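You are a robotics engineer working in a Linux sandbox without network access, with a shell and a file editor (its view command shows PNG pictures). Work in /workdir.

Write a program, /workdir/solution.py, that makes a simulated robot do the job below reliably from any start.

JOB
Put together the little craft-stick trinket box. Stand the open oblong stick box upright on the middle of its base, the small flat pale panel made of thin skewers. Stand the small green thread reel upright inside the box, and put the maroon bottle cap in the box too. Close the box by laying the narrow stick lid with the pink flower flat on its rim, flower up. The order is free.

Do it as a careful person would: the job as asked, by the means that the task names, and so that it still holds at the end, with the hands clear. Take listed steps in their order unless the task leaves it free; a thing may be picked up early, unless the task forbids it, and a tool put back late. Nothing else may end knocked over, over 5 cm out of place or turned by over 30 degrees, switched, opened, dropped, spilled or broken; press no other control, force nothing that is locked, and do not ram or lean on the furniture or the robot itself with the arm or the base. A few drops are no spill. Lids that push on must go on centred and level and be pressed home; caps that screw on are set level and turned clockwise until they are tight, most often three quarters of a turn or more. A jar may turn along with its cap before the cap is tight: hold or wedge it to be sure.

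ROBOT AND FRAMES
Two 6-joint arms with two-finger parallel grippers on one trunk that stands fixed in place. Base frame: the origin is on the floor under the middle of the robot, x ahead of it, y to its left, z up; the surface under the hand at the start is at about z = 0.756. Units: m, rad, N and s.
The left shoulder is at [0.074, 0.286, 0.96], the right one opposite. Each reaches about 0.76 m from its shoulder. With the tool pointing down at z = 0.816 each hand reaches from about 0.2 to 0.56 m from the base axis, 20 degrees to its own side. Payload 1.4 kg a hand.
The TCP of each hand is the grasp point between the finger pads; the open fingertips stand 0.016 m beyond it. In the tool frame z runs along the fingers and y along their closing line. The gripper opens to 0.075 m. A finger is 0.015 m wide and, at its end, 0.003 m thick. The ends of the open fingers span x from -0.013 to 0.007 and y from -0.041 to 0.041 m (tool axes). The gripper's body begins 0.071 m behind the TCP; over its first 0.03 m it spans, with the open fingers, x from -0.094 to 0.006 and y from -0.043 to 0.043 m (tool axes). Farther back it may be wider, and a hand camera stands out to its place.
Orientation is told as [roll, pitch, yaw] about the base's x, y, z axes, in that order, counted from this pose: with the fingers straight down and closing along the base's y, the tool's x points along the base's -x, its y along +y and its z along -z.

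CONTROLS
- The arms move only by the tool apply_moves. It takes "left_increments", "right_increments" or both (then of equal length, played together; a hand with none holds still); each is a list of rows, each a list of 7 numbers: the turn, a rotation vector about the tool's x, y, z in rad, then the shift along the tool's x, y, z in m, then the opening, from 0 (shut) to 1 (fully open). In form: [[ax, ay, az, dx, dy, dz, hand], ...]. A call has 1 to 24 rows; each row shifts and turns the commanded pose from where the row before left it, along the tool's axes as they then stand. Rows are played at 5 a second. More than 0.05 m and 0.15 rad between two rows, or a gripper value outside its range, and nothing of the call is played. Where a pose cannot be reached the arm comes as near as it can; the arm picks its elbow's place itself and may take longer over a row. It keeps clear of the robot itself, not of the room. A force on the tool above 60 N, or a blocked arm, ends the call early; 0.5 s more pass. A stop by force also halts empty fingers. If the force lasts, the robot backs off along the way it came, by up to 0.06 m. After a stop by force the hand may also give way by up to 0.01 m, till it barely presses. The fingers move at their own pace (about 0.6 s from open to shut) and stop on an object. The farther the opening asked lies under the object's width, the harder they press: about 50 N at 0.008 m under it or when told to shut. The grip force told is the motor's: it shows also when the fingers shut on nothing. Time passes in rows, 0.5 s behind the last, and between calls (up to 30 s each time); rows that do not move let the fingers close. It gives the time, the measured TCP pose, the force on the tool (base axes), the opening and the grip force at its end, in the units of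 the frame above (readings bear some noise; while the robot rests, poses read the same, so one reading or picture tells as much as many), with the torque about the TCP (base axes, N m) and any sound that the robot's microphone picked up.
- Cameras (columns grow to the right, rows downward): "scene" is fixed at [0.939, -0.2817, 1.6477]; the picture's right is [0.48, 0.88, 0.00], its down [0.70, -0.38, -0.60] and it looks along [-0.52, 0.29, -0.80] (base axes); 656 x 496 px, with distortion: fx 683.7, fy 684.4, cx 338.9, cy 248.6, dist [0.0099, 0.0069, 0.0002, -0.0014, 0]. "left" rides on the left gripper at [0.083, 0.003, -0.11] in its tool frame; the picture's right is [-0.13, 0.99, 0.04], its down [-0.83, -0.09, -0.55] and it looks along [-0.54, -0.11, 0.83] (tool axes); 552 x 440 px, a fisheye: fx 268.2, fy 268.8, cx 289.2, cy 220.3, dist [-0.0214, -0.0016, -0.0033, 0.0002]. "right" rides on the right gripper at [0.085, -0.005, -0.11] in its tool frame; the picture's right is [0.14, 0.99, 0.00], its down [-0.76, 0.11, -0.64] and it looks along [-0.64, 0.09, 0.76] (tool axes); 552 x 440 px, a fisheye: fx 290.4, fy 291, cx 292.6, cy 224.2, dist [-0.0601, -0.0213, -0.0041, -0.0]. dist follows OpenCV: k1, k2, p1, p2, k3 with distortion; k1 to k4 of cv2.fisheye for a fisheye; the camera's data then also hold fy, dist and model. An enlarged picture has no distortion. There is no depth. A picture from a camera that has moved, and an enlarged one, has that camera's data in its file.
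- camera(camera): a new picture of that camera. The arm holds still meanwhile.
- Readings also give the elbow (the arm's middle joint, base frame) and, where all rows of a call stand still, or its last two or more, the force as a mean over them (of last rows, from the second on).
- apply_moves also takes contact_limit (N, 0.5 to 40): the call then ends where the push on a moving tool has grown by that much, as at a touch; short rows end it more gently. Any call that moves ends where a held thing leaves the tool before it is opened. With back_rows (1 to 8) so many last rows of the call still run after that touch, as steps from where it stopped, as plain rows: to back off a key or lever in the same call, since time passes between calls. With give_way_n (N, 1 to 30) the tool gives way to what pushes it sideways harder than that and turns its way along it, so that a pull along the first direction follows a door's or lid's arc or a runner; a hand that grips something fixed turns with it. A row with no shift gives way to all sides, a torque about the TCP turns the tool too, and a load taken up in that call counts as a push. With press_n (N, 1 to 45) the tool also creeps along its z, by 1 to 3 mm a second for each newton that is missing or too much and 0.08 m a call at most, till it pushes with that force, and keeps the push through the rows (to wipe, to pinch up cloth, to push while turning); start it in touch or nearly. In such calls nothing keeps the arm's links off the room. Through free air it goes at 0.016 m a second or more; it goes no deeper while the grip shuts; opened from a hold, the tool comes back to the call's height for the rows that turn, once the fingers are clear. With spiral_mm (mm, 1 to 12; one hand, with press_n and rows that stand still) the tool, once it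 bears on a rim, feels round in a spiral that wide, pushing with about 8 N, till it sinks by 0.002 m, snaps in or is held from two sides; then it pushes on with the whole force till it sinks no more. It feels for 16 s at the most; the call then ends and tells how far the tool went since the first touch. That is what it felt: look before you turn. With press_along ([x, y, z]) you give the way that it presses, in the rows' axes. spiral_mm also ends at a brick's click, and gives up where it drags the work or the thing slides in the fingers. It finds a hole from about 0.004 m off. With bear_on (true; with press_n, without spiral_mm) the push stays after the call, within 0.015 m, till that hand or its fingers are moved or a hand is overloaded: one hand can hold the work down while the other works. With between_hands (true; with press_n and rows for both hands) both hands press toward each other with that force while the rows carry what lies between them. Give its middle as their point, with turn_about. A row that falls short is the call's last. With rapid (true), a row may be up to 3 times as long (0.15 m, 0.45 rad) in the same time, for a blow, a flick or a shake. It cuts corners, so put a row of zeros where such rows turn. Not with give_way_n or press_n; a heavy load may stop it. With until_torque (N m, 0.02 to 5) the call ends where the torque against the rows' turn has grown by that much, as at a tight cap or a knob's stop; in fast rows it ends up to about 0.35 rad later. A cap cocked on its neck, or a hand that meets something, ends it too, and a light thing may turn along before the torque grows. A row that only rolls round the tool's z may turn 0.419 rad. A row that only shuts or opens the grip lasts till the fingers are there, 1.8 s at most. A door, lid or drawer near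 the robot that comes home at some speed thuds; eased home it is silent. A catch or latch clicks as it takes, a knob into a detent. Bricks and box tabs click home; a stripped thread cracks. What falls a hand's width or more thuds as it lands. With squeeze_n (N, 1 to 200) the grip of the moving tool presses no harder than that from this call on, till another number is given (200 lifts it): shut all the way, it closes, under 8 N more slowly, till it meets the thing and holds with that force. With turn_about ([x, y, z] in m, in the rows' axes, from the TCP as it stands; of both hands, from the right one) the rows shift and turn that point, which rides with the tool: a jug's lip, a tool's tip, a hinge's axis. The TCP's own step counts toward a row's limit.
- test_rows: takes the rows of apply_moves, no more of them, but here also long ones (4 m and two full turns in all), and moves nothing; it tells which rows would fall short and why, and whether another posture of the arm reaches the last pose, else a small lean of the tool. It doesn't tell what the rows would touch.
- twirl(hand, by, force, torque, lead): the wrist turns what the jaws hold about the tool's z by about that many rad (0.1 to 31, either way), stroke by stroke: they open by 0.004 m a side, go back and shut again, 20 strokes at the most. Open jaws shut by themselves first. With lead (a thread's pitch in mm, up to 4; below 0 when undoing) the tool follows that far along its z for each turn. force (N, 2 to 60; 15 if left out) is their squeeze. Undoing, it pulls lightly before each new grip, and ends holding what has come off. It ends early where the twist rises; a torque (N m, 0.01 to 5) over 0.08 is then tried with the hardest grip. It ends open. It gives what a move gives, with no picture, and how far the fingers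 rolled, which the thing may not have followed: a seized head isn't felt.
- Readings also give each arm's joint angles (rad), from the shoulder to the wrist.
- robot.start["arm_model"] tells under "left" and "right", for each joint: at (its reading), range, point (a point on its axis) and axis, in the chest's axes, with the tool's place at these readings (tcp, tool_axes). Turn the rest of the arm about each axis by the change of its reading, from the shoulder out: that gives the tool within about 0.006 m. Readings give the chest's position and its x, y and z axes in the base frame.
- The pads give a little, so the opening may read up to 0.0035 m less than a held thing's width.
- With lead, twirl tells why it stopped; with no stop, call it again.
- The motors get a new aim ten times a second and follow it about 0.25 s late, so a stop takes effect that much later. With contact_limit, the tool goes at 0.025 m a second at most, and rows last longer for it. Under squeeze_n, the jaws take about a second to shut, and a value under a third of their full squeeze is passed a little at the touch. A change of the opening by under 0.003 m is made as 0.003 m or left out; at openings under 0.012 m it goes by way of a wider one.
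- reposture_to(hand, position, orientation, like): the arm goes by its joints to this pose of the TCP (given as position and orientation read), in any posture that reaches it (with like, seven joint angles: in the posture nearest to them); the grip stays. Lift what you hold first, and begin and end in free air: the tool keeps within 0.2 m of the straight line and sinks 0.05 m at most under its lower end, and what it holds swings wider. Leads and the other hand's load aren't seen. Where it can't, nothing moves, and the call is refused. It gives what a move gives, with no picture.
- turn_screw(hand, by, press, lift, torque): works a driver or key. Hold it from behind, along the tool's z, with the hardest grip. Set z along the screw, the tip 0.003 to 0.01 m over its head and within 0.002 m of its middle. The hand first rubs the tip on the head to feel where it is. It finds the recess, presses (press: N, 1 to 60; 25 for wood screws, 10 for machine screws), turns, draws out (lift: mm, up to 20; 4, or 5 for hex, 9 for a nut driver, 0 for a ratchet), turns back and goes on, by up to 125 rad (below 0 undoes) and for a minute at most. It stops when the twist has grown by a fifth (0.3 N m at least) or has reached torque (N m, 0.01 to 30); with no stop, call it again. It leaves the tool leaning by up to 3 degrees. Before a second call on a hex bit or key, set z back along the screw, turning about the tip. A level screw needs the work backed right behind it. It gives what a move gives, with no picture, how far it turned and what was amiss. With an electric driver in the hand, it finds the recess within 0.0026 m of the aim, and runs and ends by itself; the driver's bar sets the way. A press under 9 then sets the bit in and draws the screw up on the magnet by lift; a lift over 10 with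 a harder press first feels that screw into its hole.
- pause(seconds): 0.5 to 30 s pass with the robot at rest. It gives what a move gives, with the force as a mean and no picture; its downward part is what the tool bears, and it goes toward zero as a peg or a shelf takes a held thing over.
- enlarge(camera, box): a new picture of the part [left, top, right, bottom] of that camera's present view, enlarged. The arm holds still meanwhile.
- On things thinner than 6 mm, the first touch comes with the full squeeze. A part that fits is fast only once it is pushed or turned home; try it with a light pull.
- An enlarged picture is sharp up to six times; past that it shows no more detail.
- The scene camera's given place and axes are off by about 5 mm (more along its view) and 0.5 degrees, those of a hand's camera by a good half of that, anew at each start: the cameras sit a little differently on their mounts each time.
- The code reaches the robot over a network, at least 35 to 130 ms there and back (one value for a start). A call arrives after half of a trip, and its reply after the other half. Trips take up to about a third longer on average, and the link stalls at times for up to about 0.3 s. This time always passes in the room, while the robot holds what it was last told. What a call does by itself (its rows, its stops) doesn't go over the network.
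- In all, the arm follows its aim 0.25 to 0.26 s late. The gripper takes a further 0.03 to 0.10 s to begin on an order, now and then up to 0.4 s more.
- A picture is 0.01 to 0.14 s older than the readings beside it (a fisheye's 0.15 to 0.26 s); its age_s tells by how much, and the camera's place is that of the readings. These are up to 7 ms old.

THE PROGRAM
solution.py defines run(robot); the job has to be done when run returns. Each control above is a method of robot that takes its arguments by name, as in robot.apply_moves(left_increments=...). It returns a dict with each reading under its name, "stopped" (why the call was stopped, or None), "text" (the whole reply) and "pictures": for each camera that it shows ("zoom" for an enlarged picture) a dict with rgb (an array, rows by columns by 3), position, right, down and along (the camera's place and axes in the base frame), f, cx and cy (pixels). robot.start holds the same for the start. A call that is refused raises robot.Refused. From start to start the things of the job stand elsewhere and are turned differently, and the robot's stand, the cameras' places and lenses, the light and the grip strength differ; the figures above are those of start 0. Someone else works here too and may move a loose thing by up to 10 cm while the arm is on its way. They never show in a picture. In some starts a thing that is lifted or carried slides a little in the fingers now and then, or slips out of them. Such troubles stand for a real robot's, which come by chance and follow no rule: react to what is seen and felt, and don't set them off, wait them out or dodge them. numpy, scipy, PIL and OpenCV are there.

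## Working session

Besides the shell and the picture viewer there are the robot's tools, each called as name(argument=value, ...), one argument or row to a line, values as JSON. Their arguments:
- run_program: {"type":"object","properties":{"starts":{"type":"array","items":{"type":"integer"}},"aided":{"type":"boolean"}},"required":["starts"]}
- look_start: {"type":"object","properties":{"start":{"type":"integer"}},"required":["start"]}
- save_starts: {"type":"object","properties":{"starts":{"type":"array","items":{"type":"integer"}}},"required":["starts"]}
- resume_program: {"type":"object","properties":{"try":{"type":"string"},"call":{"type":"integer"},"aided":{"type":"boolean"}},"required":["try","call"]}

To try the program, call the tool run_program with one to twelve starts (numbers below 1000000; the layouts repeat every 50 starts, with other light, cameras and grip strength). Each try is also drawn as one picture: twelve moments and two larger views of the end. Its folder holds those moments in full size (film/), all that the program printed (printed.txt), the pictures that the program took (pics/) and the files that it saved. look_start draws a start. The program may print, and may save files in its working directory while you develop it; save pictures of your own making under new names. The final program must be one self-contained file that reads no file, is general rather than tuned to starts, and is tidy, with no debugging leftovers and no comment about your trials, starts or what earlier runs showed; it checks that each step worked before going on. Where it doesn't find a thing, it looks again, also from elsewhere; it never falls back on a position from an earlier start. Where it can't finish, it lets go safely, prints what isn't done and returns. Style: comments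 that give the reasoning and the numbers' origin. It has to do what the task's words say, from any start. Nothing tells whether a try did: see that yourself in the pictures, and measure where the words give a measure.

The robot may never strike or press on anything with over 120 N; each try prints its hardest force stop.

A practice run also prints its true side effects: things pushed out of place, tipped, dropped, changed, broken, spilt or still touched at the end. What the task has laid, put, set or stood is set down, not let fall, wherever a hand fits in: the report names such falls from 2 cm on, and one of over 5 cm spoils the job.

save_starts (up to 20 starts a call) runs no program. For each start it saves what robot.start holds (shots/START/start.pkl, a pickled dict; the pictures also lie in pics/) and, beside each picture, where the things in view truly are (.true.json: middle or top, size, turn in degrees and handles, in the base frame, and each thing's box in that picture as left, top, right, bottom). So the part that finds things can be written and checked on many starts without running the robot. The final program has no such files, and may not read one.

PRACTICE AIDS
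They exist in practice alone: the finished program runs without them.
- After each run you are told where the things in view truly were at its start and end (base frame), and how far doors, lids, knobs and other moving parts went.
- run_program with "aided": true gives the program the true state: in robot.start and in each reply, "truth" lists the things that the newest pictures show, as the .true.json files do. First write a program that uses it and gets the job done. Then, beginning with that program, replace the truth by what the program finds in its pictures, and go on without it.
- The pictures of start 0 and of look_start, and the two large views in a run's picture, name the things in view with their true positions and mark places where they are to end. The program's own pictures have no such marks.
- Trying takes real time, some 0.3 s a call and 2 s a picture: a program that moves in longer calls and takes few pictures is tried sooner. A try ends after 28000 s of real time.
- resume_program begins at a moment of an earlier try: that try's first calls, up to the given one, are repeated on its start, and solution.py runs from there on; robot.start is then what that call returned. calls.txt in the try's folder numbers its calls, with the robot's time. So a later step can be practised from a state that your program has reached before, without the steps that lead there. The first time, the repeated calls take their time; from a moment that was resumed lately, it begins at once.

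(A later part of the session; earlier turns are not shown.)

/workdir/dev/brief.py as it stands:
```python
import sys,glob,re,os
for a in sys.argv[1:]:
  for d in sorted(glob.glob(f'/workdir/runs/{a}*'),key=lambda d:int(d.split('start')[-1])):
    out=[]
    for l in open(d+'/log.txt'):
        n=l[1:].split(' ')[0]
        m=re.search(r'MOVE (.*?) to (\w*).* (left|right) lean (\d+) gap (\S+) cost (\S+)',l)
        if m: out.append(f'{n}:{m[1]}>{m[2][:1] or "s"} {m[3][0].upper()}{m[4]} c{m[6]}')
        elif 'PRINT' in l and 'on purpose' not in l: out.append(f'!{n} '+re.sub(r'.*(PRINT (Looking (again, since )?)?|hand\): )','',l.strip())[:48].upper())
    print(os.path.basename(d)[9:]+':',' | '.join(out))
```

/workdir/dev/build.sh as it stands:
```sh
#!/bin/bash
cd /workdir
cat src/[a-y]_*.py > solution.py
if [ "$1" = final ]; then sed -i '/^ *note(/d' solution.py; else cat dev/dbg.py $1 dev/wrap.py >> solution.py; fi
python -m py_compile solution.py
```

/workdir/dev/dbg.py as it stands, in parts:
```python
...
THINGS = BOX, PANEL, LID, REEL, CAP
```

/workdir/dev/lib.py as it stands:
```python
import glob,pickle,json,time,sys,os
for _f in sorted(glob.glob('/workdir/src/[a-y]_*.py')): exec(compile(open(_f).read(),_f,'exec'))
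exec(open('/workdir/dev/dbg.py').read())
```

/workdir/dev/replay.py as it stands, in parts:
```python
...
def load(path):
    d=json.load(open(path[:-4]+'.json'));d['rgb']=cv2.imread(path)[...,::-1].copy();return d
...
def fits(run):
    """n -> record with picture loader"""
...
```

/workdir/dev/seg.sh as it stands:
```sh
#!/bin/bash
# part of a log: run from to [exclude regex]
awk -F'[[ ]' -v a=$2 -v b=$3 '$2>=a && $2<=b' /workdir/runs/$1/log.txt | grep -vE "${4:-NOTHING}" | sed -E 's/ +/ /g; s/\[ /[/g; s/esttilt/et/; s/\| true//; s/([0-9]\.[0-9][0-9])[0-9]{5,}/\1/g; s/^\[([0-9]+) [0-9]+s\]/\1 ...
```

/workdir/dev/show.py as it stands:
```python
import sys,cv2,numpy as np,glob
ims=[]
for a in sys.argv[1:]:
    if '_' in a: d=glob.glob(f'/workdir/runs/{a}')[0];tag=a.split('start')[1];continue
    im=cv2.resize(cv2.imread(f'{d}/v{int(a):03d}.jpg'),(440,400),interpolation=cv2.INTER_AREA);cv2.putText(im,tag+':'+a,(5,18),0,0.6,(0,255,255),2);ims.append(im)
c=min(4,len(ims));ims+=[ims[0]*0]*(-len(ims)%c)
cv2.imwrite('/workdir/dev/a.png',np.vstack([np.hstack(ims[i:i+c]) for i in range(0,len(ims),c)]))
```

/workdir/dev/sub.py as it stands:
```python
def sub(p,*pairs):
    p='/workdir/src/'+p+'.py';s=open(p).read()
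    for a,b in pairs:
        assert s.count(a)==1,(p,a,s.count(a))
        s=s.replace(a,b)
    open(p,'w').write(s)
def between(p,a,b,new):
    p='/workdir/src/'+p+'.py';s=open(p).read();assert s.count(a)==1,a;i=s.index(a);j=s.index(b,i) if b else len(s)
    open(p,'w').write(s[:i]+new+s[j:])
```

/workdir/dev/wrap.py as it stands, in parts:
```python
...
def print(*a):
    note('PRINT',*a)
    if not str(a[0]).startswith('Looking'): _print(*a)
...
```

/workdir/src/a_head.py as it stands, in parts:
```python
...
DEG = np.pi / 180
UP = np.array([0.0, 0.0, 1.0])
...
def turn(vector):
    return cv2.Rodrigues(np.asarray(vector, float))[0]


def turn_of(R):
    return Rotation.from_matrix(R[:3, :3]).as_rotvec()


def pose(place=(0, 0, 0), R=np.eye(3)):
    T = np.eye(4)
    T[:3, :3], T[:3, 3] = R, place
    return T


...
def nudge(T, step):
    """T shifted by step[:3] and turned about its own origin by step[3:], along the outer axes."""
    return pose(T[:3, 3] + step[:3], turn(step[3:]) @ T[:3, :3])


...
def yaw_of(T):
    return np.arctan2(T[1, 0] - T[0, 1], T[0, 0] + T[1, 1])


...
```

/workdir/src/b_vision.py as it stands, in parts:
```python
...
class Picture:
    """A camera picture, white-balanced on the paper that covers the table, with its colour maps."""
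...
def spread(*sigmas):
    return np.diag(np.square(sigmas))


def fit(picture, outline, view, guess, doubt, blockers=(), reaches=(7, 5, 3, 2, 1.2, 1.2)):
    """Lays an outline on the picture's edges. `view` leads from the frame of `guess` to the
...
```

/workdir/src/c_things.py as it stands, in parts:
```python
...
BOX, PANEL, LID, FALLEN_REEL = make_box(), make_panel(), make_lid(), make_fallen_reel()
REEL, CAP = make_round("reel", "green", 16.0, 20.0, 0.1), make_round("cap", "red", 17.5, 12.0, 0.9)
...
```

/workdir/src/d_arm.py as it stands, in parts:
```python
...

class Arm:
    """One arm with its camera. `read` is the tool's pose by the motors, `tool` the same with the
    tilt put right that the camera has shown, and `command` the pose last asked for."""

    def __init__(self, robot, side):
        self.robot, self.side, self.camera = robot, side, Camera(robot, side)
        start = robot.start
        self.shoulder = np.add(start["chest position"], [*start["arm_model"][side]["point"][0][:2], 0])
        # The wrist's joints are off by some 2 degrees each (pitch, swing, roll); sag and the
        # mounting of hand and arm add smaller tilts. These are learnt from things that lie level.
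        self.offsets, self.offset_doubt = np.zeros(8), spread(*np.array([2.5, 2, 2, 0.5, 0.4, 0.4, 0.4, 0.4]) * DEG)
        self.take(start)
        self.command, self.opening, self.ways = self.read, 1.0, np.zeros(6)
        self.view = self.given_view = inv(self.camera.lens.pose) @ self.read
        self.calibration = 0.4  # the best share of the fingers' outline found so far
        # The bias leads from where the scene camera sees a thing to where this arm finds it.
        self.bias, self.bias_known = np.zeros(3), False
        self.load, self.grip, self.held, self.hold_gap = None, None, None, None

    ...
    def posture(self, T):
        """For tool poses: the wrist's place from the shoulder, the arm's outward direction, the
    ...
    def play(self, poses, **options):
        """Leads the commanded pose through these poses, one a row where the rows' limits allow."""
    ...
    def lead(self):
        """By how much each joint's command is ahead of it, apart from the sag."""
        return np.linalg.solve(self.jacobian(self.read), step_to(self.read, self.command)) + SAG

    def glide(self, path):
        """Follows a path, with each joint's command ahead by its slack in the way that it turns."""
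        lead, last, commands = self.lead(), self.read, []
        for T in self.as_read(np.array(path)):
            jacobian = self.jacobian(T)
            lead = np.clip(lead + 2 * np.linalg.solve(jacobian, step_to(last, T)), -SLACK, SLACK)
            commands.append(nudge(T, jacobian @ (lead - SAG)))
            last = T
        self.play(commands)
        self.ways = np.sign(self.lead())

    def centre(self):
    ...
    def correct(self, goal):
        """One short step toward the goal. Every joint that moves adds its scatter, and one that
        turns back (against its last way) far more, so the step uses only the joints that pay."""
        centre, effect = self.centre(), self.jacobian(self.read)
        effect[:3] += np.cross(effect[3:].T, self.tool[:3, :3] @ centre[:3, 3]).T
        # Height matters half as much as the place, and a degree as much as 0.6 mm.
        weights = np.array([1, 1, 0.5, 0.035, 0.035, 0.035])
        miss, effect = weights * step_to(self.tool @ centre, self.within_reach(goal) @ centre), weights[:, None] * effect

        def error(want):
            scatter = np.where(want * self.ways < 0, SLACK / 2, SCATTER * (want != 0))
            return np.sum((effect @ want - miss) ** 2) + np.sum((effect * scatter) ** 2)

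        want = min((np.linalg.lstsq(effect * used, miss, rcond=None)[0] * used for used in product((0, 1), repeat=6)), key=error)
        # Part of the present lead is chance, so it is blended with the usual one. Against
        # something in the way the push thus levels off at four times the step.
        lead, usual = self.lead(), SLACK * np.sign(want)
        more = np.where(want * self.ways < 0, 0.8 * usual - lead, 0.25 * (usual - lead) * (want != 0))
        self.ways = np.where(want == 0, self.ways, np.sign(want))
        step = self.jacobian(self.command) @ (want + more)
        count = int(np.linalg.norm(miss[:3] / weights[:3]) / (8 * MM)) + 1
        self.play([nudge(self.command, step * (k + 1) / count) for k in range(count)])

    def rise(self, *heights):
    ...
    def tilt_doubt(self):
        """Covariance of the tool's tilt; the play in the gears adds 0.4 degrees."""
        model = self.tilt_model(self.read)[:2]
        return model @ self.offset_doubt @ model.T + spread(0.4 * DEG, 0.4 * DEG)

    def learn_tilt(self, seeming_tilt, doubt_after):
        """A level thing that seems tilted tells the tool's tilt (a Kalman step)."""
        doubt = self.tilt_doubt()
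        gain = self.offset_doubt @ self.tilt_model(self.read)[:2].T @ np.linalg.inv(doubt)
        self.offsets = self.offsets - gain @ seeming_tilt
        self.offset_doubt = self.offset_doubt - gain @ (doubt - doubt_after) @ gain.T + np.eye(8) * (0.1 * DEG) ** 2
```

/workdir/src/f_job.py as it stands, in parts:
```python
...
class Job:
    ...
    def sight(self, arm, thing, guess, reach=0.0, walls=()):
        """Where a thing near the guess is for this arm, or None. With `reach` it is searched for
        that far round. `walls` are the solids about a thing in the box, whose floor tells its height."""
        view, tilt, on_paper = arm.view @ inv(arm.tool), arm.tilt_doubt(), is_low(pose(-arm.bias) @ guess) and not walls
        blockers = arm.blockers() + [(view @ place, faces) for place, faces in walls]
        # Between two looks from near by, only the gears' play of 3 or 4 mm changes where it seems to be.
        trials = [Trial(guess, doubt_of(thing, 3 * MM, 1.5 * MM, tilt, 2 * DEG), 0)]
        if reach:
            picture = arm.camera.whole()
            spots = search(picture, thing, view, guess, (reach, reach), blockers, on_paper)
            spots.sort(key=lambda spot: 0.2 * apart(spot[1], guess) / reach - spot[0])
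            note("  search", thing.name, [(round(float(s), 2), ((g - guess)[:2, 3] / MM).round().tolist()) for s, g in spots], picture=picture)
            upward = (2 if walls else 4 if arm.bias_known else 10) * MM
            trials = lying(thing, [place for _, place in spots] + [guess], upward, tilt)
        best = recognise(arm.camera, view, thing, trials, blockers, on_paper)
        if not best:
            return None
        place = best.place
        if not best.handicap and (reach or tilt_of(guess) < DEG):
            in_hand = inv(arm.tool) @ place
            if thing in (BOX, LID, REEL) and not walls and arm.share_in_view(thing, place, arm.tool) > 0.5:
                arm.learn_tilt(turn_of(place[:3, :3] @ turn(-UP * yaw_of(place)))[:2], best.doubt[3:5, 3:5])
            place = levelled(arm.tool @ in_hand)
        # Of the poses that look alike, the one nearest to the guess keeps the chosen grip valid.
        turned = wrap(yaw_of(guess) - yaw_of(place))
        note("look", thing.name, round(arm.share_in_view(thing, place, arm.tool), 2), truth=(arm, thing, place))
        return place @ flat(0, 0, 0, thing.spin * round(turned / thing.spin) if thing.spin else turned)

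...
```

```bash
cd /workdir && cat > dev/t18.py <<'E'
exec(open('/workdir/dev/replay.py').read())
run=sys.argv[1];F=fits(run);last=-99
class R: start=pickle.load(open(f'shots/{int(run.split("start")[1])%50}/start.pkl','rb'))
A={s:Arm(R,s) for s in('left','right')}
for n,r in F.items():
    name,view,guess,doubt,place=r['trial'];d=r['data']
    if d['cam']=='scene' or guess[2,3]<0.5 or r['args'][3]<0.55 or name not in('box','panel','lid','reel') or F.get(n-1) is not None and d['call']-last<10: continue
    last=d['call'];th={t.name:t for t in THINGS}[name];pic=Picture(load(r['path']));arm=A[d['cam']]
    D=doubt.copy();D[3:5,3:5]=spread(8*DEG,8*DEG);D[2,2]=1e-4;p,_,sh=fit(pic,th.outline,view,place,D,r['blockers'])
    read=pic.pose@arm.given_view;w,out,axis,link,L,fa=arm.posture(read);un=np.cross(axis,link);roll=np.arctan2(un@read[:3,1],un@read[:3,0])
    raw=pic.pose@view@p;tl=lambda P:turn_of(P[:3,:3]@turn(-UP*yaw_of(P)))/DEG
    print(d['call'],d['cam'][0],name,f'{r["args"][3]:.2f}->{sh:.2f} resid',tl(p)[:2],'sigma',np.sqrt(np.diag(doubt)[3:5])/DEG,'raw(out,axis)',np.array([tl(raw)@out,tl(raw)@axis]),f'roll {roll/DEG:.0f} swing {np.arcsin(read[:3,2]@axis)/DEG:.0f} link {np.arctan2(link@out,-link[2])/DEG:.0f} r {np.linalg.norm(w[:2]):.2f}')
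E
python dev/t18.py 028_start19
```

```text
14 r box 0.80->0.80 resid [ 1.7 -1.8] sigma [2.5 2.5] raw(out,axis) [ 0.5 -2.5] roll -37 swing -35 link 39 r 0.35
24 r box 0.69->0.68 resid [-0.   0.1] sigma [0.5 0.5] raw(out,axis) [ 0.5 -2.6] roll -41 swing -38 link 37 r 0.34
39 r panel 0.71->0.85 resid [ 2.4 -0.6] sigma [1.2 1.6] raw(out,axis) [ 1.9 -3.6] roll 18 swing 20 link 48 r 0.51
46 r panel 0.71->0.82 resid [ 2.8 -0.6] sigma [1.1 1.5] raw(out,axis) [ 2.2 -4. ] roll 17 swing 20 link 48 r 0.47
114 l box 0.93->0.93 resid [-5.6  1.3] sigma [2.1 2.6] raw(out,axis) [-5.7 -0.1] roll -1 swing -1 link 20 r 0.46
126 l box 0.93->0.93 resid [-0.  0.] sigma [0.5 0.5] raw(out,axis) [-5.7 -0.1] roll -0 swing -6 link 19 r 0.46
138 l box 0.92->0.92 resid [ 0. -0.] sigma [0.5 0.5] raw(out,axis) [-5.7 -0.1] roll -0 swing -6 link 19 r 0.47
150 l box 0.92->0.92 resid [-0. -0.] sigma [0.5 0.5] raw(out,axis) [-5.8 -0.2] roll 0 swing -7 link 18 r 0.47
162 l box 0.71->0.93 resid [2.  1.7] sigma [0.5 0.5] raw(out,axis) [-4.1  1.9] roll 1 swing -5 link 19 r 0.47
183 l box 0.90->0.90 resid [-0.8  0.9] sigma [1.1 0.9] raw(out,axis) [-6.   0.4] roll 95 swing -6 link 1 r 0.46
188 l reel 0.88->1.00 resid [ 4.7 -0.1] sigma [0.6 1.1] raw(out,axis) [-0.8 -0.4] roll -2 swing -7 link 20 r 0.32
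198 l reel 0.93->1.00 resid [4.1 0.1] sigma [0.7 0.9] raw(out,axis) [-0.9 -0.4] roll -3 swing -8 link 20 r 0.32
213 l box 0.86->0.86 resid [-0.1  1.7] sigma [1.  0.9] raw(out,axis) [-5.2  0.9] roll -103 swing -24 link -4 r 0.43
225 l box 0.90->0.90 resid [-0.   0.1] sigma [0.6 0.6] raw(out,axis) [-5.4  0.6] roll -96 swing -25 link -3 r 0.48
237 l box 0.91->0.92 resid [ 0.1 -0. ] sigma [0.5 0.5] raw(out,axis) [-5.4  0.6] roll -97 swing -24 link -4 r 0.49
249 l box 0.91->0.91 resid [0.1 0.1] sigma [0.5 0.5] raw(out,axis) [-5.5  0.6] roll -97 swing -24 link -4 r 0.49
284 l box 0.93->0.93 resid [-0.2 -2. ] sigma [0.6 0.7] raw(out,axis) [-5.2 -1.6] roll -99 swing -6 link -1 r 0.47
286 l reel 0.98->1.00 resid [-11.1   4.5] sigma [0.5 0.6] raw(out,axis) [-17.6   0.1] roll -99 swing -6 link -1 r 0.47
291 l box 0.84->0.84 resid [ 0.3 -0.4] sigma [0.5 0.7] raw(out,axis) [-5.1 -0.2] roll -84 swing -5 link 0 r 0.46
301 l box 0.81->0.81 resid [-0.1 -0.1] sigma [0.5 0.5] raw(out,axis) [-5.5 -0.1] roll -83 swing -6 link 2 r 0.45
313 l panel 0.61->0.84 resid [ 4.6 -1.2] sigma [0.6 0.7] raw(out,axis) [-0.9  0.5] roll -79 swing -5 link 0 r 0.38
358 l box 0.95->0.94 resid [3.  1.2] sigma [1.  1.1] raw(out,axis) [-1.2  0.8] roll 45 swing -5 link -0 r 0.40
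360 l reel 0.96->0.94 resid [ 1.1 -0.4] sigma [0.7 0.7] raw(out,axis) [-1.2  0.2] roll 45 swing -5 link -0 r 0.40
365 l box 0.90->0.90 resid [2.4 0.8] sigma [0.6 0.7] raw(out,axis) [-0.7  0.2] roll -16 swing -3 link 1 r 0.40
375 l box 0.88->0.90 resid [1.  0.1] sigma [0.6 0.5] raw(out,axis) [-0.9  0.4] roll -17 swing -2 link -1 r 0.40
390 l panel 0.72->0.72 resid [ 3.8 -1.4] sigma [0.7 0.8] raw(out,axis) [-0.3 -0.2] roll -89 swing -5 link 0 r 0.37
401 l panel 0.66->0.66 resid [0. 0.] sigma [0.7 0.7] raw(out,axis) [-4.5 -0.1] roll -86 swing -3 link -0 r 0.49
449 l box 0.96->0.96 resid [ 0.8 -2.5] sigma [0.7 0.7] raw(out,axis) [-0.7 -0.1] roll 51 swing -1 link -2 r 0.44
451 l reel 1.00->0.97 resid [-0.8 -1.3] sigma [0.6 0.6] raw(out,axis) [-1.7  0.2] roll 51 swing -1 link -2 r 0.44
456 l box 0.89->0.88 resid [ 1.5 -0. ] sigma [0.6 0.6] raw(out,axis) [-0.7  0.1] roll -39 swing -9 link 8 r 0.40
466 l box 0.87->0.89 resid [ 0.6 -0.2] sigma [0.5 0.5] raw(out,axis) [-0.4 -0. ] roll -41 swing -8 link 8 r 0.40
482 l panel 0.55->0.68 resid [ 0.9 -1.6] sigma [0.6 0.7] raw(out,axis) [-1.1 -1. ] roll -94 swing -13 link -1 r 0.37
493 l panel 0.63->0.63 resid [0. 0.] sigma [0.7 0.8] raw(out,axis) [-2.4  0.1] roll -90 swing -12 link 0 r 0.49
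505 l panel 0.63->0.63 resid [-0.  0.] sigma [0.7 0.8] raw(out,axis) [-2.5 -0. ] roll -90 swing -12 link -0 r 0.49
533 l box 0.93->0.93 resid [ 2.  -1.8] sigma [0.7 0.8] raw(out,axis) [-0.7 -0.5] roll -109 swing -4 link -1 r 0.46
535 l reel 0.98->0.98 resid [ 0.8 -2.2] sigma [0.6 0.7] raw(out,axis) [-0.7 -1.1] roll -109 swing -4 link -1 r 0.46
540 l lid 0.74->0.86 resid [-2.7 -1.7] sigma [0.8 0.8] raw(out,axis) [-2.4 -1.4] roll -6 swing -4 link 18 r 0.48
550 l lid 0.77->0.78 resid [-1.  -0.7] sigma [0.6 0.6] raw(out,axis) [-2. -1.] roll -7 swing -5 link 20 r 0.47
560 l lid 0.78->0.78 resid [-0.5 -0.2] sigma [0.5 0.5] raw(out,axis) [-2.1 -1.1] roll -7 swing -5 link 23 r 0.46
568 l box 0.82->0.87 resid [-0.9 -0.6] sigma [0.6 0.6] raw(out,axis) [-1.6 -0.9] roll 13 swing 4 link 21 r 0.42
588 l lid 0.93->0.69 resid [ 0.3 -0.8] sigma [0.6 0.6] raw(out,axis) [-0.7 -1.2] roll 1 swing -1 link 31 r 0.43
599 l lid 0.86->0.66 resid [ 0.  -0.4] sigma [0.6 0.5] raw(out,axis) [-0.9 -1.3] roll 1 swing 1 link 30 r 0.43
609 l lid 0.81->0.60 resid [ 0.2 -0.2] sigma [0.6 0.5] raw(out,axis) [-0.5 -1. ] roll -0 swing 1 link 30 r 0.43
619 l box 0.81->0.83 resid [-0.1  1.1] sigma [0.6 0.6] raw(out,axis) [-1.2 -0.1] roll 4 swing 1 link 31 r 0.47
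631 l box 0.83->0.83 resid [-0.6 -1.7] sigma [0.6 0.5] raw(out,axis) [-0.8 -2.6] roll 5 swing 2 link 32 r 0.44
643 l box 0.92->0.94 resid [-0.9 -1.8] sigma [0.6 0.5] raw(out,axis) [-1.1 -2.8] roll 4 swing 2 link 34 r 0.43
```

```bash
cd /workdir && cat > /tmp/e6.py <<'E'
exec(open('/workdir/dev/sub.py').read())
sub('d_arm',
('''        # The wrist's joints are off by some 2 degrees each (pitch, swing, roll); sag and the
        # mounting of hand and arm add smaller tilts. These are learnt from things that lie level.
        self.offsets, self.offset_doubt = np.zeros(8), spread(*np.array([2.5, 2, 2, 0.5, 0.4, 0.4, 0.4, 0.4]) * DEG)
''','''        self.offsets, self.offset_doubt = np.zeros(8), OFFSET_DOUBT
'''),
('''

class Arm:
''','''# The wrist's joints are off by some 2 degrees each (pitch, swing, roll); sag and the mounting of
# hand and arm add smaller tilts. These offsets are learnt from things that lie level.
OFFSET_DOUBT = spread(*np.array([2.5, 2.5, 2, 0.5, 0.4, 0.4, 0.4, 0.4]) * DEG)


class Arm:
'''),
('''        self.play(commands)
        self.ways = np.sign(self.lead())
''','''        self.unlearn_tilt(0.4)
        self.play(commands)
        self.ways = np.sign(self.lead())
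'''),
('''        self.play([nudge(self.command, step * (k + 1) / count) for k in range(count)])
''','''        self.unlearn_tilt(0.05)
        self.play([nudge(self.command, step * (k + 1) / count) for k in range(count)])
'''),
('''"""Covariance of the tool's tilt; the play in the gears adds 0.4 degrees."""''','''"""Covariance of the tool's tilt, with 0.4 degrees for what the offsets do not explain."""'''),
('''gain @ (doubt - doubt_after) @ gain.T + np.eye(8) * (0.1 * DEG) ** 2
''','''gain @ (doubt - doubt_after) @ gain.T

    def unlearn_tilt(self, share):
        """The wrist's gears have up to 5 degrees of play, which a move or a touch may take up."""
        self.offset_doubt = self.offset_doubt + share * (OFFSET_DOUBT - self.offset_doubt)
'''))
sub('f_job',("if thing in (BOX, LID, REEL) and not walls","if thing not in (CAP, FALLEN_REEL) and not walls"))
E
python /tmp/e6.py; dev/build.sh
```

```text
(no output)
```

run_program(
  starts=[19,20,21,22,23,24,25,26],
  aided=true,
)

```text
start 19: the program ran to its end; ended at 375 s after 491 calls; force stops 0; side effects: none; picture: runs/029_start19/film.png
truly, at the start (base frame, m): stick box middle [0.473, -0.152, 0.78], turned -21.0 degrees; middle of the skewer panel, across the skewers top [0.523, 0.16, 0.764], turned -15.0 degrees; green thread reel middle [0.4, 0.302, 0.767], turned -80.0 degrees; stick box top [0.472, -0.155, 0.766], turned -16.0 degrees; maroon bottle cap middle [0.366, 0.365, 0.763], turned 132.0 degrees; flower lid middle [0.407, -0.037, 0.77], turned -139.0 degrees; peg lever middle [0.434, 0.201, 0.768], turned to -0.0 degrees (shut 0.0, open 16.0); clamping peg middle [0.433, 0.208, 0.76], turned -85.0 degrees; skewer panel middle [0.523, 0.16, 0.761], turned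 -15.0 degrees
truly, at the end (base frame, m): stick box middle [0.531, 0.159, 0.787], turned -111.0 degrees; green thread reel middle [0.522, 0.138, 0.783], turned -7.0 degrees; stick box top [0.529, 0.159, 0.773], turned -107.0 degrees; maroon bottle cap middle [0.532, 0.178, 0.779], turned -113.0 degrees; flower lid middle [0.527, 0.159, 0.822], turned -103.0 degrees; cotton rag middle [0.459, 0.713, 0.758], its own corners [[0.29, 0.817, 0.759], [0.349, 0.563, 0.759], [0.609, 0.616, 0.758], [0.551, 0.869, 0.759]], 100% lying open
truly, parts that move: peg lever turns from 0 (shut) to 16 (open) degrees: -0 at the start, -0 to -0 on the way, -0 at the end
The trinket box is put together.

start 20: the program ran to its end; ended at 879 s after 1040 calls; force stops 0; side effects: none; picture: runs/029_start20/film.png
truly, at the start (base frame, m): stick box middle [0.604, -0.273, 0.776], turned -163.0 degrees; middle of the skewer panel, across the skewers top [0.626, -0.085, 0.76], turned -40.0 degrees; green thread reel middle [0.511, -0.033, 0.763], turned 1.0 degrees; stick box top [0.603, -0.27, 0.762], turned -159.0 degrees; maroon bottle cap middle [0.59, 0.078, 0.759], turned -74.0 degrees; flower lid middle [0.492, -0.249, 0.766], turned 81.0 degrees; peg lever middle [0.449, -0.018, 0.764], turned to -0.0 degrees (shut 0.0, open 16.0); clamping peg middle [0.449, -0.011, 0.757], turned -87.0 degrees; skewer panel middle [0.626, -0.085, 0.757], turned -40.0 degrees
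truly, at the end (base frame, m): stick box middle [0.632, -0.085, 0.783], turned -137.0 degrees; middle of the skewer panel, across the skewers top [0.626, -0.085, 0.76], turned -40.0 degrees; green thread reel middle [0.615, -0.099, 0.779], turned 56.0 degrees; stick box top [0.63, -0.083, 0.769], turned -132.0 degrees; maroon bottle cap middle [0.642, -0.071, 0.775], turned -119.0 degrees; flower lid middle [0.632, -0.07, 0.819], turned 43.0 degrees
truly, parts that move: peg lever turns from 0 (shut) to 16 (open) degrees: -0 at the start, -0 to -0 on the way, -0 at the end
Not done: the lid does not lie flat on the box.

start 21: the program ran to its end; ended at 914 s after 1074 calls; force stops 0; side effects: none; picture: runs/029_start21/film.png
truly, at the start (base frame, m): stick box middle [0.553, -0.316, 0.792], turned 65.0 degrees; middle of the skewer panel, across the skewers top [0.502, -0.088, 0.777], turned 80.0 degrees; green thread reel middle [0.448, 0.121, 0.78], turned 24.0 degrees; stick box top [0.556, -0.317, 0.779], turned 69.0 degrees; maroon bottle cap middle [0.527, 0.288, 0.776], turned 171.0 degrees; flower lid middle [0.367, -0.226, 0.783], turned 0.0 degrees; peg lever middle [0.467, 0.018, 0.78], turned to -0.0 degrees (shut 0.0, open 16.0); clamping peg middle [0.468, 0.024, 0.773], turned -94.0 degrees; skewer panel middle [0.502, -0.088, 0.773], turned 80.0 degrees
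truly, at the end (base frame, m): stick box middle [0.508, -0.266, 0.792], turned 102.0 degrees; middle of the skewer panel, across the skewers top [0.502, -0.088, 0.777], turned 80.0 degrees; green thread reel middle [0.505, -0.247, 0.789], turned 82.0 degrees; stick box top [0.511, -0.265, 0.779], turned 106.0 degrees; maroon bottle cap middle [0.518, -0.285, 0.785], turned 115.0 degrees; flower lid middle [0.367, -0.226, 0.783], turned 0.0 degrees; cotton rag middle [0.533, 0.669, 0.77], its own corners [[0.384, 0.8, 0.771], [0.398, 0.54, 0.772], [0.663, 0.547, 0.77], [0.65, 0.807, 0.772]], 100% lying open
truly, parts that move: peg lever turns from 0 (shut) to 16 (open) degrees: -0 at the start, -0 to -0 on the way, -0 at the end
Not done: the box does not stand on the middle of its base.
Not done: the lid does not lie flat on the box.

start 22: the program ran to its end; ended at 308 s after 371 calls; force stops 0; side effects: none; picture: runs/029_start22/film.png
truly, at the start (base frame, m): stick box middle [0.446, -0.333, 0.786], turned 20.0 degrees; middle of the skewer panel, across the skewers top [0.458, -0.11, 0.771], turned -141.0 degrees; green thread reel middle [0.508, 0.017, 0.774], turned -152.0 degrees; stick box top [0.447, -0.336, 0.773], turned 24.0 degrees; maroon bottle cap middle [0.323, 0.007, 0.77], turned 106.0 degrees; flower lid middle [0.33, -0.223, 0.777], turned 83.0 degrees; peg lever middle [0.368, -0.023, 0.774], turned to -0.0 degrees (shut 0.0, open 16.0); clamping peg middle [0.368, -0.016, 0.767], turned -96.0 degrees; skewer panel middle [0.458, -0.11, 0.767], turned -141.0 degrees; wood chip middle [0.638, -0.321, 0.842], turned -121.0 degrees
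truly, at the end (base frame, m): stick box middle [0.457, -0.11, 0.793], turned 123.0 degrees; green thread reel middle [0.446, -0.091, 0.79], turned 156.0 degrees; stick box top [0.459, -0.108, 0.78], turned 128.0 degrees; maroon bottle cap middle [0.471, -0.123, 0.786], turned -2.0 degrees; flower lid middle [0.46, -0.105, 0.829], turned 133.0 degrees; purple tape piece middle [0.333, -0.924, 0.768], turned -101.0 degrees
truly, parts that move: peg lever turns from 0 (shut) to 16 (open) degrees: -0 at the start, -0 to -0 on the way, -0 at the end; bead box lid turns from 0 (shut) to 150 (open) degrees: -0 at the start, -0 to -0 on the way, -0 at the end
The trinket box is put together.

start 23: the program ran to its end; ended at 430 s after 602 calls; force stops 0; side effects: none; picture: runs/029_start23/film.png
truly, at the start (base frame, m): stick box middle [0.581, -0.257, 0.778], turned -138.0 degrees; middle of the skewer panel, across the skewers top [0.565, -0.063, 0.763], turned 164.0 degrees; green thread reel middle [0.603, 0.115, 0.765], turned -145.0 degrees; stick box top [0.579, -0.255, 0.765], turned -134.0 degrees; maroon bottle cap middle [0.583, 0.272, 0.761], turned 77.0 degrees; flower lid middle [0.443, -0.236, 0.768], turned 15.0 degrees; peg lever middle [0.496, 0.053, 0.766], turned to -0.0 degrees (shut 0.0, open 16.0); clamping peg middle [0.496, 0.06, 0.759], turned -91.0 degrees; skewer panel middle [0.565, -0.063, 0.759], turned 164.0 degrees
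truly, at the end (base frame, m): stick box middle [0.568, -0.063, 0.785], turned -114.0 degrees; middle of the skewer panel, across the skewers top [0.565, -0.063, 0.763], turned 164.0 degrees; green thread reel middle [0.558, -0.082, 0.782], turned -118.0 degrees; stick box top [0.566, -0.062, 0.772], turned -109.0 degrees; flower lid middle [0.568, -0.063, 0.821], turned -106.0 degrees
truly, parts that move: peg lever turns from 0 (shut) to 16 (open) degrees: -0 at the start, -0 to -0 on the way, -0 at the end
The trinket box is put together.

start 24: the program ran to its end; ended at 317 s after 400 calls; force stops 0; side effects: none; picture: runs/029_start24/film.png
truly, at the start (base frame, m): stick box middle [0.475, -0.325, 0.773], turned -17.0 degrees; middle of the skewer panel, across the skewers top [0.578, -0.171, 0.758], turned -133.0 degrees; green thread reel middle [0.526, 0.015, 0.761], turned 100.0 degrees; stick box top [0.474, -0.328, 0.76], turned -13.0 degrees; maroon bottle cap middle [0.508, 0.137, 0.757], turned 155.0 degrees; flower lid middle [0.355, -0.304, 0.764], turned 114.0 degrees; peg lever middle [0.411, -0.065, 0.762], turned to -0.0 degrees (shut 0.0, open 16.0); clamping peg middle [0.411, -0.059, 0.754], turned -91.0 degrees; skewer panel middle [0.578, -0.171, 0.754], turned -133.0 degrees; wood chip middle [0.705, -0.294, 0.829], turned -116.0 degrees
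truly, at the end (base frame, m): stick box middle [0.568, -0.175, 0.78], turned 131.0 degrees; middle of the skewer panel, across the skewers top [0.577, -0.171, 0.758], turned -133.0 degrees; green thread reel middle [0.556, -0.159, 0.777], turned 26.0 degrees; stick box top [0.57, -0.173, 0.767], turned 135.0 degrees; flower lid middle [0.569, -0.171, 0.816], turned 140.0 degrees; cotton rag middle [0.502, 0.679, 0.752], its own corners [[0.346, 0.802, 0.752], [0.374, 0.543, 0.753], [0.638, 0.565, 0.751], [0.611, 0.823, 0.753]], 100% lying open
truly, parts that move: peg lever turns from 0 (shut) to 16 (open) degrees: -0 at the start, -0 to -0 on the way, -0 at the end
The trinket box is put together.

start 25: the program ran to its end; ended at 448 s after 585 calls; force stops 0; side effects: none; picture: runs/029_start25/film.png
truly, at the start (base frame, m): stick box middle [0.577, -0.199, 0.791], turned 12.0 degrees; middle of the skewer panel, across the skewers top [0.603, -0.074, 0.776], turned -103.0 degrees; green thread reel middle [0.584, 0.185, 0.779], turned -167.0 degrees; stick box top [0.578, -0.201, 0.778], turned 17.0 degrees; maroon bottle cap middle [0.42, 0.158, 0.775], turned 82.0 degrees; flower lid middle [0.387, -0.279, 0.782], turned -31.0 degrees; peg lever middle [0.452, 0.036, 0.78], turned to -0.0 degrees (shut 0.0, open 16.0); clamping peg middle [0.452, 0.043, 0.772], turned -93.0 degrees; skewer panel middle [0.603, -0.074, 0.772], turned -103.0 degrees
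truly, at the end (base frame, m): stick box middle [0.605, -0.072, 0.798], turned -20.0 degrees; middle of the skewer panel, across the skewers top [0.603, -0.074, 0.776], turned -103.0 degrees; green thread reel middle [0.623, -0.081, 0.795], turned -1.0 degrees; stick box top [0.605, -0.075, 0.785], turned -15.0 degrees; maroon bottle cap middle [0.584, -0.07, 0.791], turned -21.0 degrees; flower lid middle [0.608, -0.077, 0.834], turned -10.0 degrees
truly, parts that move: peg lever turns from 0 (shut) to 16 (open) degrees: -0 at the start, -0 to -0 on the way, -0 at the end
The trinket box is put together.

start 26: the program ran to its end; ended at 375 s after 477 calls; force stops 0; side effects: none; picture: runs/029_start26/film.png
truly, at the start (base frame, m): stick box middle [0.521, -0.101, 0.781], turned 179.0 degrees; middle of the skewer panel, across the skewers top [0.518, 0.033, 0.766], turned 170.0 degrees; green thread reel middle [0.519, 0.221, 0.769], turned 117.0 degrees; stick box top [0.521, -0.099, 0.768], turned -177.0 degrees; maroon bottle cap middle [0.414, 0.316, 0.765], turned -161.0 degrees; flower lid middle [0.356, -0.042, 0.772], turned 127.0 degrees; peg lever middle [0.351, 0.152, 0.77], turned to -0.0 degrees (shut 0.0, open 16.0); clamping peg middle [0.351, 0.158, 0.762], turned -86.0 degrees; skewer panel middle [0.518, 0.033, 0.762], turned 170.0 degrees; pen stand with a star middle [0.646, 0.145, 0.801], turned -139.0 degrees; braided stick pot middle [0.732, 0.197, 0.886], turned -74.0 degrees
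truly, at the end (base frame, m): stick box middle [0.522, 0.033, 0.788], turned -107.0 degrees; middle of the skewer panel, across the skewers top [0.518, 0.033, 0.766], turned 170.0 degrees; stick box top [0.52, 0.034, 0.775], turned -103.0 degrees; maroon bottle cap middle [0.525, 0.052, 0.781], turned -174.0 degrees; flower lid middle [0.519, 0.031, 0.824], turned -99.0 degrees; cotton rag middle [0.386, 0.731, 0.76], its own corners [[0.22, 0.84, 0.76], [0.272, 0.584, 0.761], [0.533, 0.63, 0.759], [0.483, 0.884, 0.761]], 100% lying open
truly, parts that move: peg lever turns from 0 (shut) to 16 (open) degrees: -0 at the start, -0 to -0 on the way, -0 at the end
The trinket box is put together.
```

```bash
cd /workdir && python dev/brief.py 029 | cut -c1-700
```

```text
19: 10:box>p R50 c12.0 | 87:cap>b L20 c2.5 | 209:reel>b L20 c4.1 | 331:box>p L0 c3.0 | 408:lid>b L20 c2.5 | !491 THE TRINKET BOX IS PUT TOGETHER.
20: 12:cap>b R40 c6.8 | !22 THAT IS TOO FAR FOR THE RIGHT ARM. | 34:cap>s L40 c8.2 | !50 THE CAP IS NO LONGER THERE. | 64:cap>s L30 c8.1 | 144:cap>b R40 c5.0 | 248:reel>b R20 c3.6 | 348:box>p R40 c3.4 | 424:lid>b R40 c5.9 | 513:lid>b R40 c6.7 | !520 THE LID IS NOT WHERE IT WAS. | 533:lid>b R50 c6.9 | !577 THE FINGERS DID NOT GET THE LID. | 591:lid>b R50 c13.2 | !617 THE LID IS NO LONGER THERE. | 630:lid>b R50 c14.0 | !661 THE LID IS NO LONGER THERE. | 673:lid>b R40 c13.7 | !680 THAT IS TOO FAR FOR THE RIGHT ARM. | 692:lid>b R50 c16.5 | !713 THE LID IS NO LONGER THERE. | 726:lid>b R50 c19.0 | !761 THE LID IS NO LONGER THERE. | 774:lid>b R50 c22.5 | !809 THE LID IS NO LONGER THERE. | 822:lid>s
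21: 12:cap>s L0 c5.0 | 73:cap>b R20 c2.5 | !99 THE FINGERS DO NOT GET DOWN BESIDE THE CAP. | 108:cap>b R20 c8.9 | 233:reel>b R30 c6.7 | 332:box>p R50 c18.2 | !354 THE BOX IS NO LONGER THERE. | 374:box>p R50 c18.5 | !396 THE BOX IS NO LONGER THERE. | 415:box>p R50 c20.5 | !437 THAT IS TOO FAR FOR THE RIGHT ARM. | 457:box>p R50 c20.5 | !478 THE BOX IS NO LONGER THERE. | 498:box>p R50 c20.4 | !519 THE BOX IS NO LONGER THERE. | 539:box>s R20 c20.7 | 611:box>p R50 c18.2 | !634 THAT IS TOO FAR FOR THE RIGHT ARM. | 657:box>p R50 c18.6 | !680 THE BOX IS NO LONGER THERE. | 700:box>p R50 c19.7 | !722 THE BOX IS NO LONGER THERE. | 745:box>p R50 c20.6 | !775 THE BOX IS NO LONGER THERE. | 798:box>p R50 c
22: 8:box>p R0 c9.0 | 73:cap>b R20 c2.6 | 177:reel>b L30 c3.9 | 283:lid>b R10 c3.4 | !371 THE TRINKET BOX IS PUT TOGETHER.
23: 10:cap>s L30 c6.3 | 76:cap>b R30 c3.3 | 210:reel>s L30 c6.7 | 299:reel>b R20 c3.6 | 413:box>p R30 c3.3 | 504:lid>b R30 c2.8 | !602 THE TRINKET BOX IS PUT TOGETHER.
24: 12:box>p R20 c12.5 | 72:cap>b R40 c4.9 | 192:reel>b R30 c4.2 | 308:lid>b R20 c3.7 | !400 THE TRINKET BOX IS PUT TOGETHER.
25: 10:box>s R20 c12.8 | 73:cap>b L20 c2.5 | 186:reel>b L30 c5.1 | 292:box>p R40 c3.5 | 373:box>p R40 c3.8 | 448:lid>b R40 c5.3 | !472 THE HELD THING LEFT THE TOOL; THE COMMANDED POSE | 498:lid>b R40 c5.6 | !585 THE TRINKET BOX IS PUT TOGETHER.
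26: 12:box>s R20 c11.9 | 77:cap>b L20 c2.5 | 191:reel>b L20 c3.6 | 304:box>p L20 c3.0 | 397:lid>b L30 c3.3 | !477 THE TRINKET BOX IS PUT TOGETHER.
```

```bash
cd /workdir && dev/seg.sh 029_start21 305 346 "fit (reel|cap|lid|fallen)" 140 | sed 's/lead.*marg/marg/' | head -50;  python dev/show.py 029_start21 $(dev/seg.sh 029_start21 333 346 | grep -E "(search|fit) box" | sed -E 's/.*#//' | sed -n '1p;2p;$p' | tr '\n' ' '); python - <<'E'
import cv2,glob,numpy as np
a=cv2.imread('/workdir/dev/a.png');f=sorted(glob.glob('/workdir/runs/029_start21/pics/*_scene.png'));b=cv2.imread(f[5]);b=cv2.resize(b,(440,400));a[:400,-440:]=b;cv2.imwrite('/workdir/dev/a.png',a)
E
```

```text
313 fit box -0.1 0.97 [-0. -0. 0.1 0. -0. 0. ] #194
314 fit panel -0.1 0.77 [0. -0. 0. -0. 0. 0.] #195
314 fit panel 0 0.77 [-0.1 -0.4 0.9 -0. 0. 0. ] #196
324 survey panel  [501.9 -88.6 770. ] yaw 166 tilt 0 err [224.8 -412.3 -10. ] et 0.0
324 survey box  [555.7 -315.5 770. ] yaw 68 tilt 0 err [9.1 0.2 -10. ] et 0.0
324 survey lid  [366. -229. 770.] yaw -6 tilt 0 err [8. 7.8 -10. ] et 0.0
327 search box [(1.0, [1.0, 2.0]), (0.21, [-14.0, -33.0]), (0.2, [13.0, 38.0])] #207
328 fit box 0 0.94 [0.1 1.2 0.6 -0.1 -0.1 -0.5] #208
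328 look box 0.97  [555.7 -315.5 770. ] yaw 68 tilt 0 err [-1.6 -2. 3.7] et 0.0
328 bias right [-10.7 -2.1 13.7] shift [0.7 3.3 0.5] False
329 search reel [(0.98, [6.0, 15.0]), (0.38, [19.0, 3.0]), (0.28, [-10.0, 17.0])] #209
330 look reel 1.0  [563. -300. 779.] yaw 45 tilt 0 err [-1.7 0.4 2.9] et 0.0
330 inside reel [19.3 0.3 8.2] 0 true [17.1 -1. 9. ]
331 search cap [(0.67, [-6.0, -19.0]), (0.26, [-18.0, 3.0]), (0.26, [3.0, -34.0])] #211
332 look cap 1.0  [550. -337. 779.] yaw 78 tilt 0 err [-1. -0.3 3. ] et 0.0
332 inside cap [-20.3 -3. 8.3] 0 true [-22.1 -2.8 9. ]
332 MOVE box to panel right lean 50 gap 0.024 cost 18.2 [43.9 10.9 48.6]
335 search box [(0.71, [9.0, 1.0]), (0.29, [-40.0, 25.0])] #213
336 fit box 0 0.79 [-8.9 5.7 4. 0.7 -0.7 0.4] #214
336 fit box 0 0.59 [-7.4 4.8 3.4 -0.3 -0.1 2.1] #215
337 fit box 0 0.28 [-7.6 3.3 1.6 0.3 -0.9 -2.8] #216
337 fit box 0 0.36 [-8.9 3.3 1.9 -0.1 -1.3 1.4] #217
337 fit box 0 0.79 [-0.1 6.5 4.1 0.7 -0.7 0.4] #218
337 fit box 0 0.57 [1.2 5.7 3.5 -0.2 -0.1 2.3] #219
337 fit box 0.15 0.79 [-9. 5.8 4.1 0.7 -0.7 0.5] #220
337 look box 1.0  [555.7 -315.5 770. ] yaw 68 tilt 0 err [-2.5 3.5 8.3] et 0.0
337 bias right [-11.6 3.3 18.3] shift [-0.9 5.5 4.6] False
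339 fit box 0 0.79 [-0.3 0.1 0.1 0.3 0.1 0.1] #221
339 look box 1.0  [555.7 -315.5 770. ] yaw 68 tilt 0 err [-2.7 3.3 8.6] et 0.0
339 miss [-4.4 6.1 -33.6 0.7 -0.1 0.8] press 0.0 stalls 0 margins [159.8 82.1]
341 fit box 0 0.88 [0.8 0.4 -0.4 -0.1 -0. -0.3] #222
341 look box 1.0  [555.7 -315.5 770. ] yaw 68 tilt 0 err [-1.9 3.8 8.1] et 0.0
341 miss [-0.3 1.1 -24.7 0.4 -1.2 0.6] press 0.1 stalls 0 margins [159.3 82.6]
343 fit box 0 0.77 [-0.5 0.1 -0.2 -0.1 -0. -0.3] #223
343 look box 0.97  [555.7 -315.5 770. ] yaw 68 tilt 0 err [-2.4 4. 7.9] et 0.0
343 miss [0.9 0.5 -18. 0. -1.7 0.7] press -0.4 stalls 0 margins [159.7 82.5]
345 fit box 0 0.74 [0.3 0. -0.2 0.1 -0. 0.4] #224
345 look box 0.96  [555.7 -315.5 770. ] yaw 68 tilt 0 err [-2.1 4. 7.7] et 0.0
345 miss [1. 0.6 -11.1 0.1 -2.1 1. ] press -0.8 stalls 0 margins [159.8 81.8]
```

View /workdir/dev/a.png

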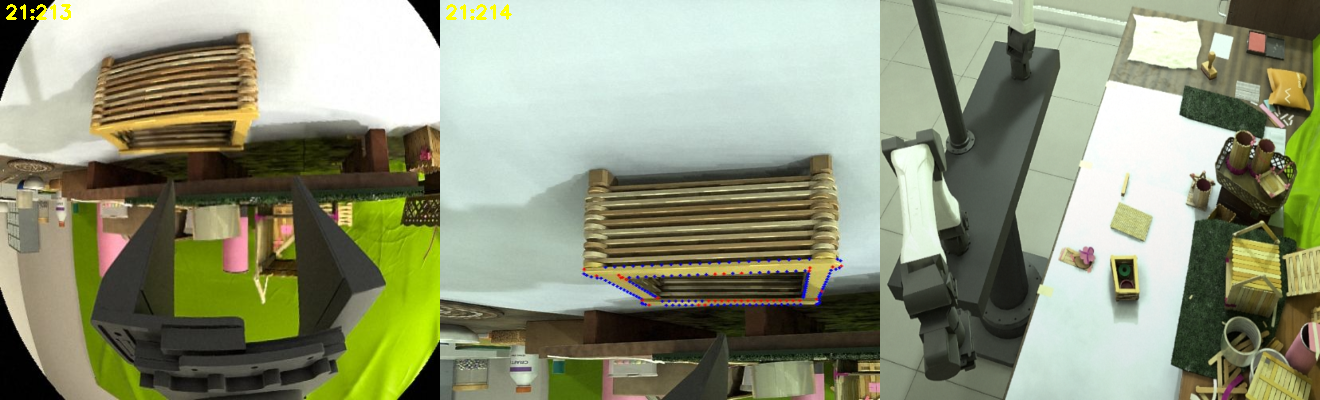

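```bash
cd /workdir && dev/seg.sh 029_start21 0 12 "reel|cap|lid|fallen|box" 140; dev/seg.sh 029_start20 448 513 "fit|search|reel|cap" 135 | sed 's/lead.*marg/marg/' | awk 'NR<14 || NR>30';  python dev/show.py 029_start21 $(dev/seg.sh 029_start21 0 12 | grep -E "fit panel" | sed -E 's/.*#//' | head -3 | tr '\n' ' ') 029_start20 $(dev/seg.sh 029_start20 452 492 | grep -E "fit (box|lid) (0|-0.12) " | sed -E 's/.*#//' | awk 'NR<=2||NR%7==0' | head -5| tr '\n' ' ')
```

```text
6 fit panel 0 0.71 [-0.1 -5.4 8.5 -0.8 0.2 -1.3] #3
7 fit panel 0 0.3 [-0.4 0.1 -2.5 -0.1 0. -0.2] #4
8 fit panel 0 0.79 [0.6 -3.1 0.5 -0. 0. -4.9] #5
12 survey panel  [501.9 -88.6 770. ] yaw 166 tilt 0 err [224.8 -412.3 -10. ] et 0.0
12 fill plan: stay 35.7 move 35.6
449 look lid 0.92  [494.8 -250.5 753. ] yaw 75 tilt 0 err [-5.2 -6.4 6.4] et 0.0
449 miss [1. 0.4 -7.7 -0.5 -1.2 -2. ] press -0.0 stalls 0 margins [134.8 38. ]
451 look lid 0.91  [494.8 -250.5 753. ] yaw 75 tilt 0 err [-4.9 -6.7 6.5] et 0.0
451 miss [-1.3 0.5 -3.8 -0.5 -1.3 -1. ] press 0.0 stalls 0 margins [135.5 39.6]
453 look lid 0.91  [494.8 -250.5 753. ] yaw 75 tilt 0 err [-5. -6.3 6.6] et 0.0
453 miss [0.4 0.2 -0.5 -0.3 -1.6 -1.1] press -0.0 stalls 0 margins [135.5 39.4]
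455 look lid 0.91  [494.8 -250.5 753. ] yaw 75 tilt 0 err [-4.9 -6.1 6. ] et 0.0
455 miss [0.5 0.5 -0.2 -0.2 -1.6 -1.2] press 2.2 stalls 1 margins [135.1 39.3]
457 look lid 0.91  [494.8 -250.5 753. ] yaw 75 tilt 0 err [-4.9 -5.6 5.8] et 0.0
457 miss [0.5 0.5 -0.3 -0.7 -1.4 -1. ] press 5.2 stalls 2 margins [135.7 39.5]
459 look lid 0.91  [494.8 -250.5 753. ] yaw 75 tilt 0 err [-4.9 -5.2 5.7] et 0.0
459 miss [0.5 0.7 -0.2 -0.6 -1.4 -1.2] press 6.2 stalls 3 margins [134.9 39. ]
461 gap 39.5 expected 39.86
483 miss [-0.5 0.3 -11.5 -0.1 1. 0.6] press 0.0 stalls 0 margins [60. 70.5]
485 look box 0.46  [629.3 -84.5 760. ] yaw -133 tilt 0 err [-11.5 -2.9 20.5] et 0.0
486 hold lid 39.5 -0.12  [625.7 -89.6 813. ] yaw 46 tilt 3 err [-5.7 2.5 19.7] et 1.8
486 miss [-2.2 -0.3 -8.5 -0. 1.1 0.6] press 1.8 stalls 0 margins [60. 71.1]
488 look box 0.39  [629.3 -84.5 760. ] yaw -133 tilt 0 err [-11.2 -3.1 20.1] et 0.0
489 hold lid 39.5 -0.12  [622.8 -90.6 810. ] yaw 47 tilt 3 err [-6. 3.1 20.2] et 1.0
489 miss [1.3 -0.1 -6.4 -0.3 0.3 -0. ] press 0.7 stalls 0 margins [60.1 70.4]
491 look box 0.34  [629.3 -84.5 760. ] yaw -133 tilt 0 err [-10.8 -2.9 19.5] et 0.0
492 hold lid 39.5 -0.12  [624.8 -89.6 806. ] yaw 47 tilt 3 err [-6. 2.5 19.8] et 1.0
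492 miss [-0.3 -0.4 -2.5 -0.2 0.3 -0.1] press -0.2 stalls 0 margins [58.4 70.5]
492 at seat [-0.3 -0.4 -2.5 -0.2 0.3 -0.1]  [624.8 -89.6 806. ] yaw 47 tilt 3 err [-6. 2.5 19.8] et 1.0
493 opened 51.49 of 51.5
513 survey panel  [625.5 -84.6 753. ] yaw 46 tilt 0 err [-1.8 0.2 7. ] et 0.0
513 survey box  [629.3 -84.5 760. ] yaw -133 tilt 0 err [0.8 2.7 7. ] et 0.0
513 survey lid  [624.8 -90.6 805. ] yaw 47 tilt 0 err [-3.3 1.2 5.8] et 11.8
513 MOVE lid to box right lean 40 gap 0.058 cost 6.7 [-38.8 0. 16.8]
```

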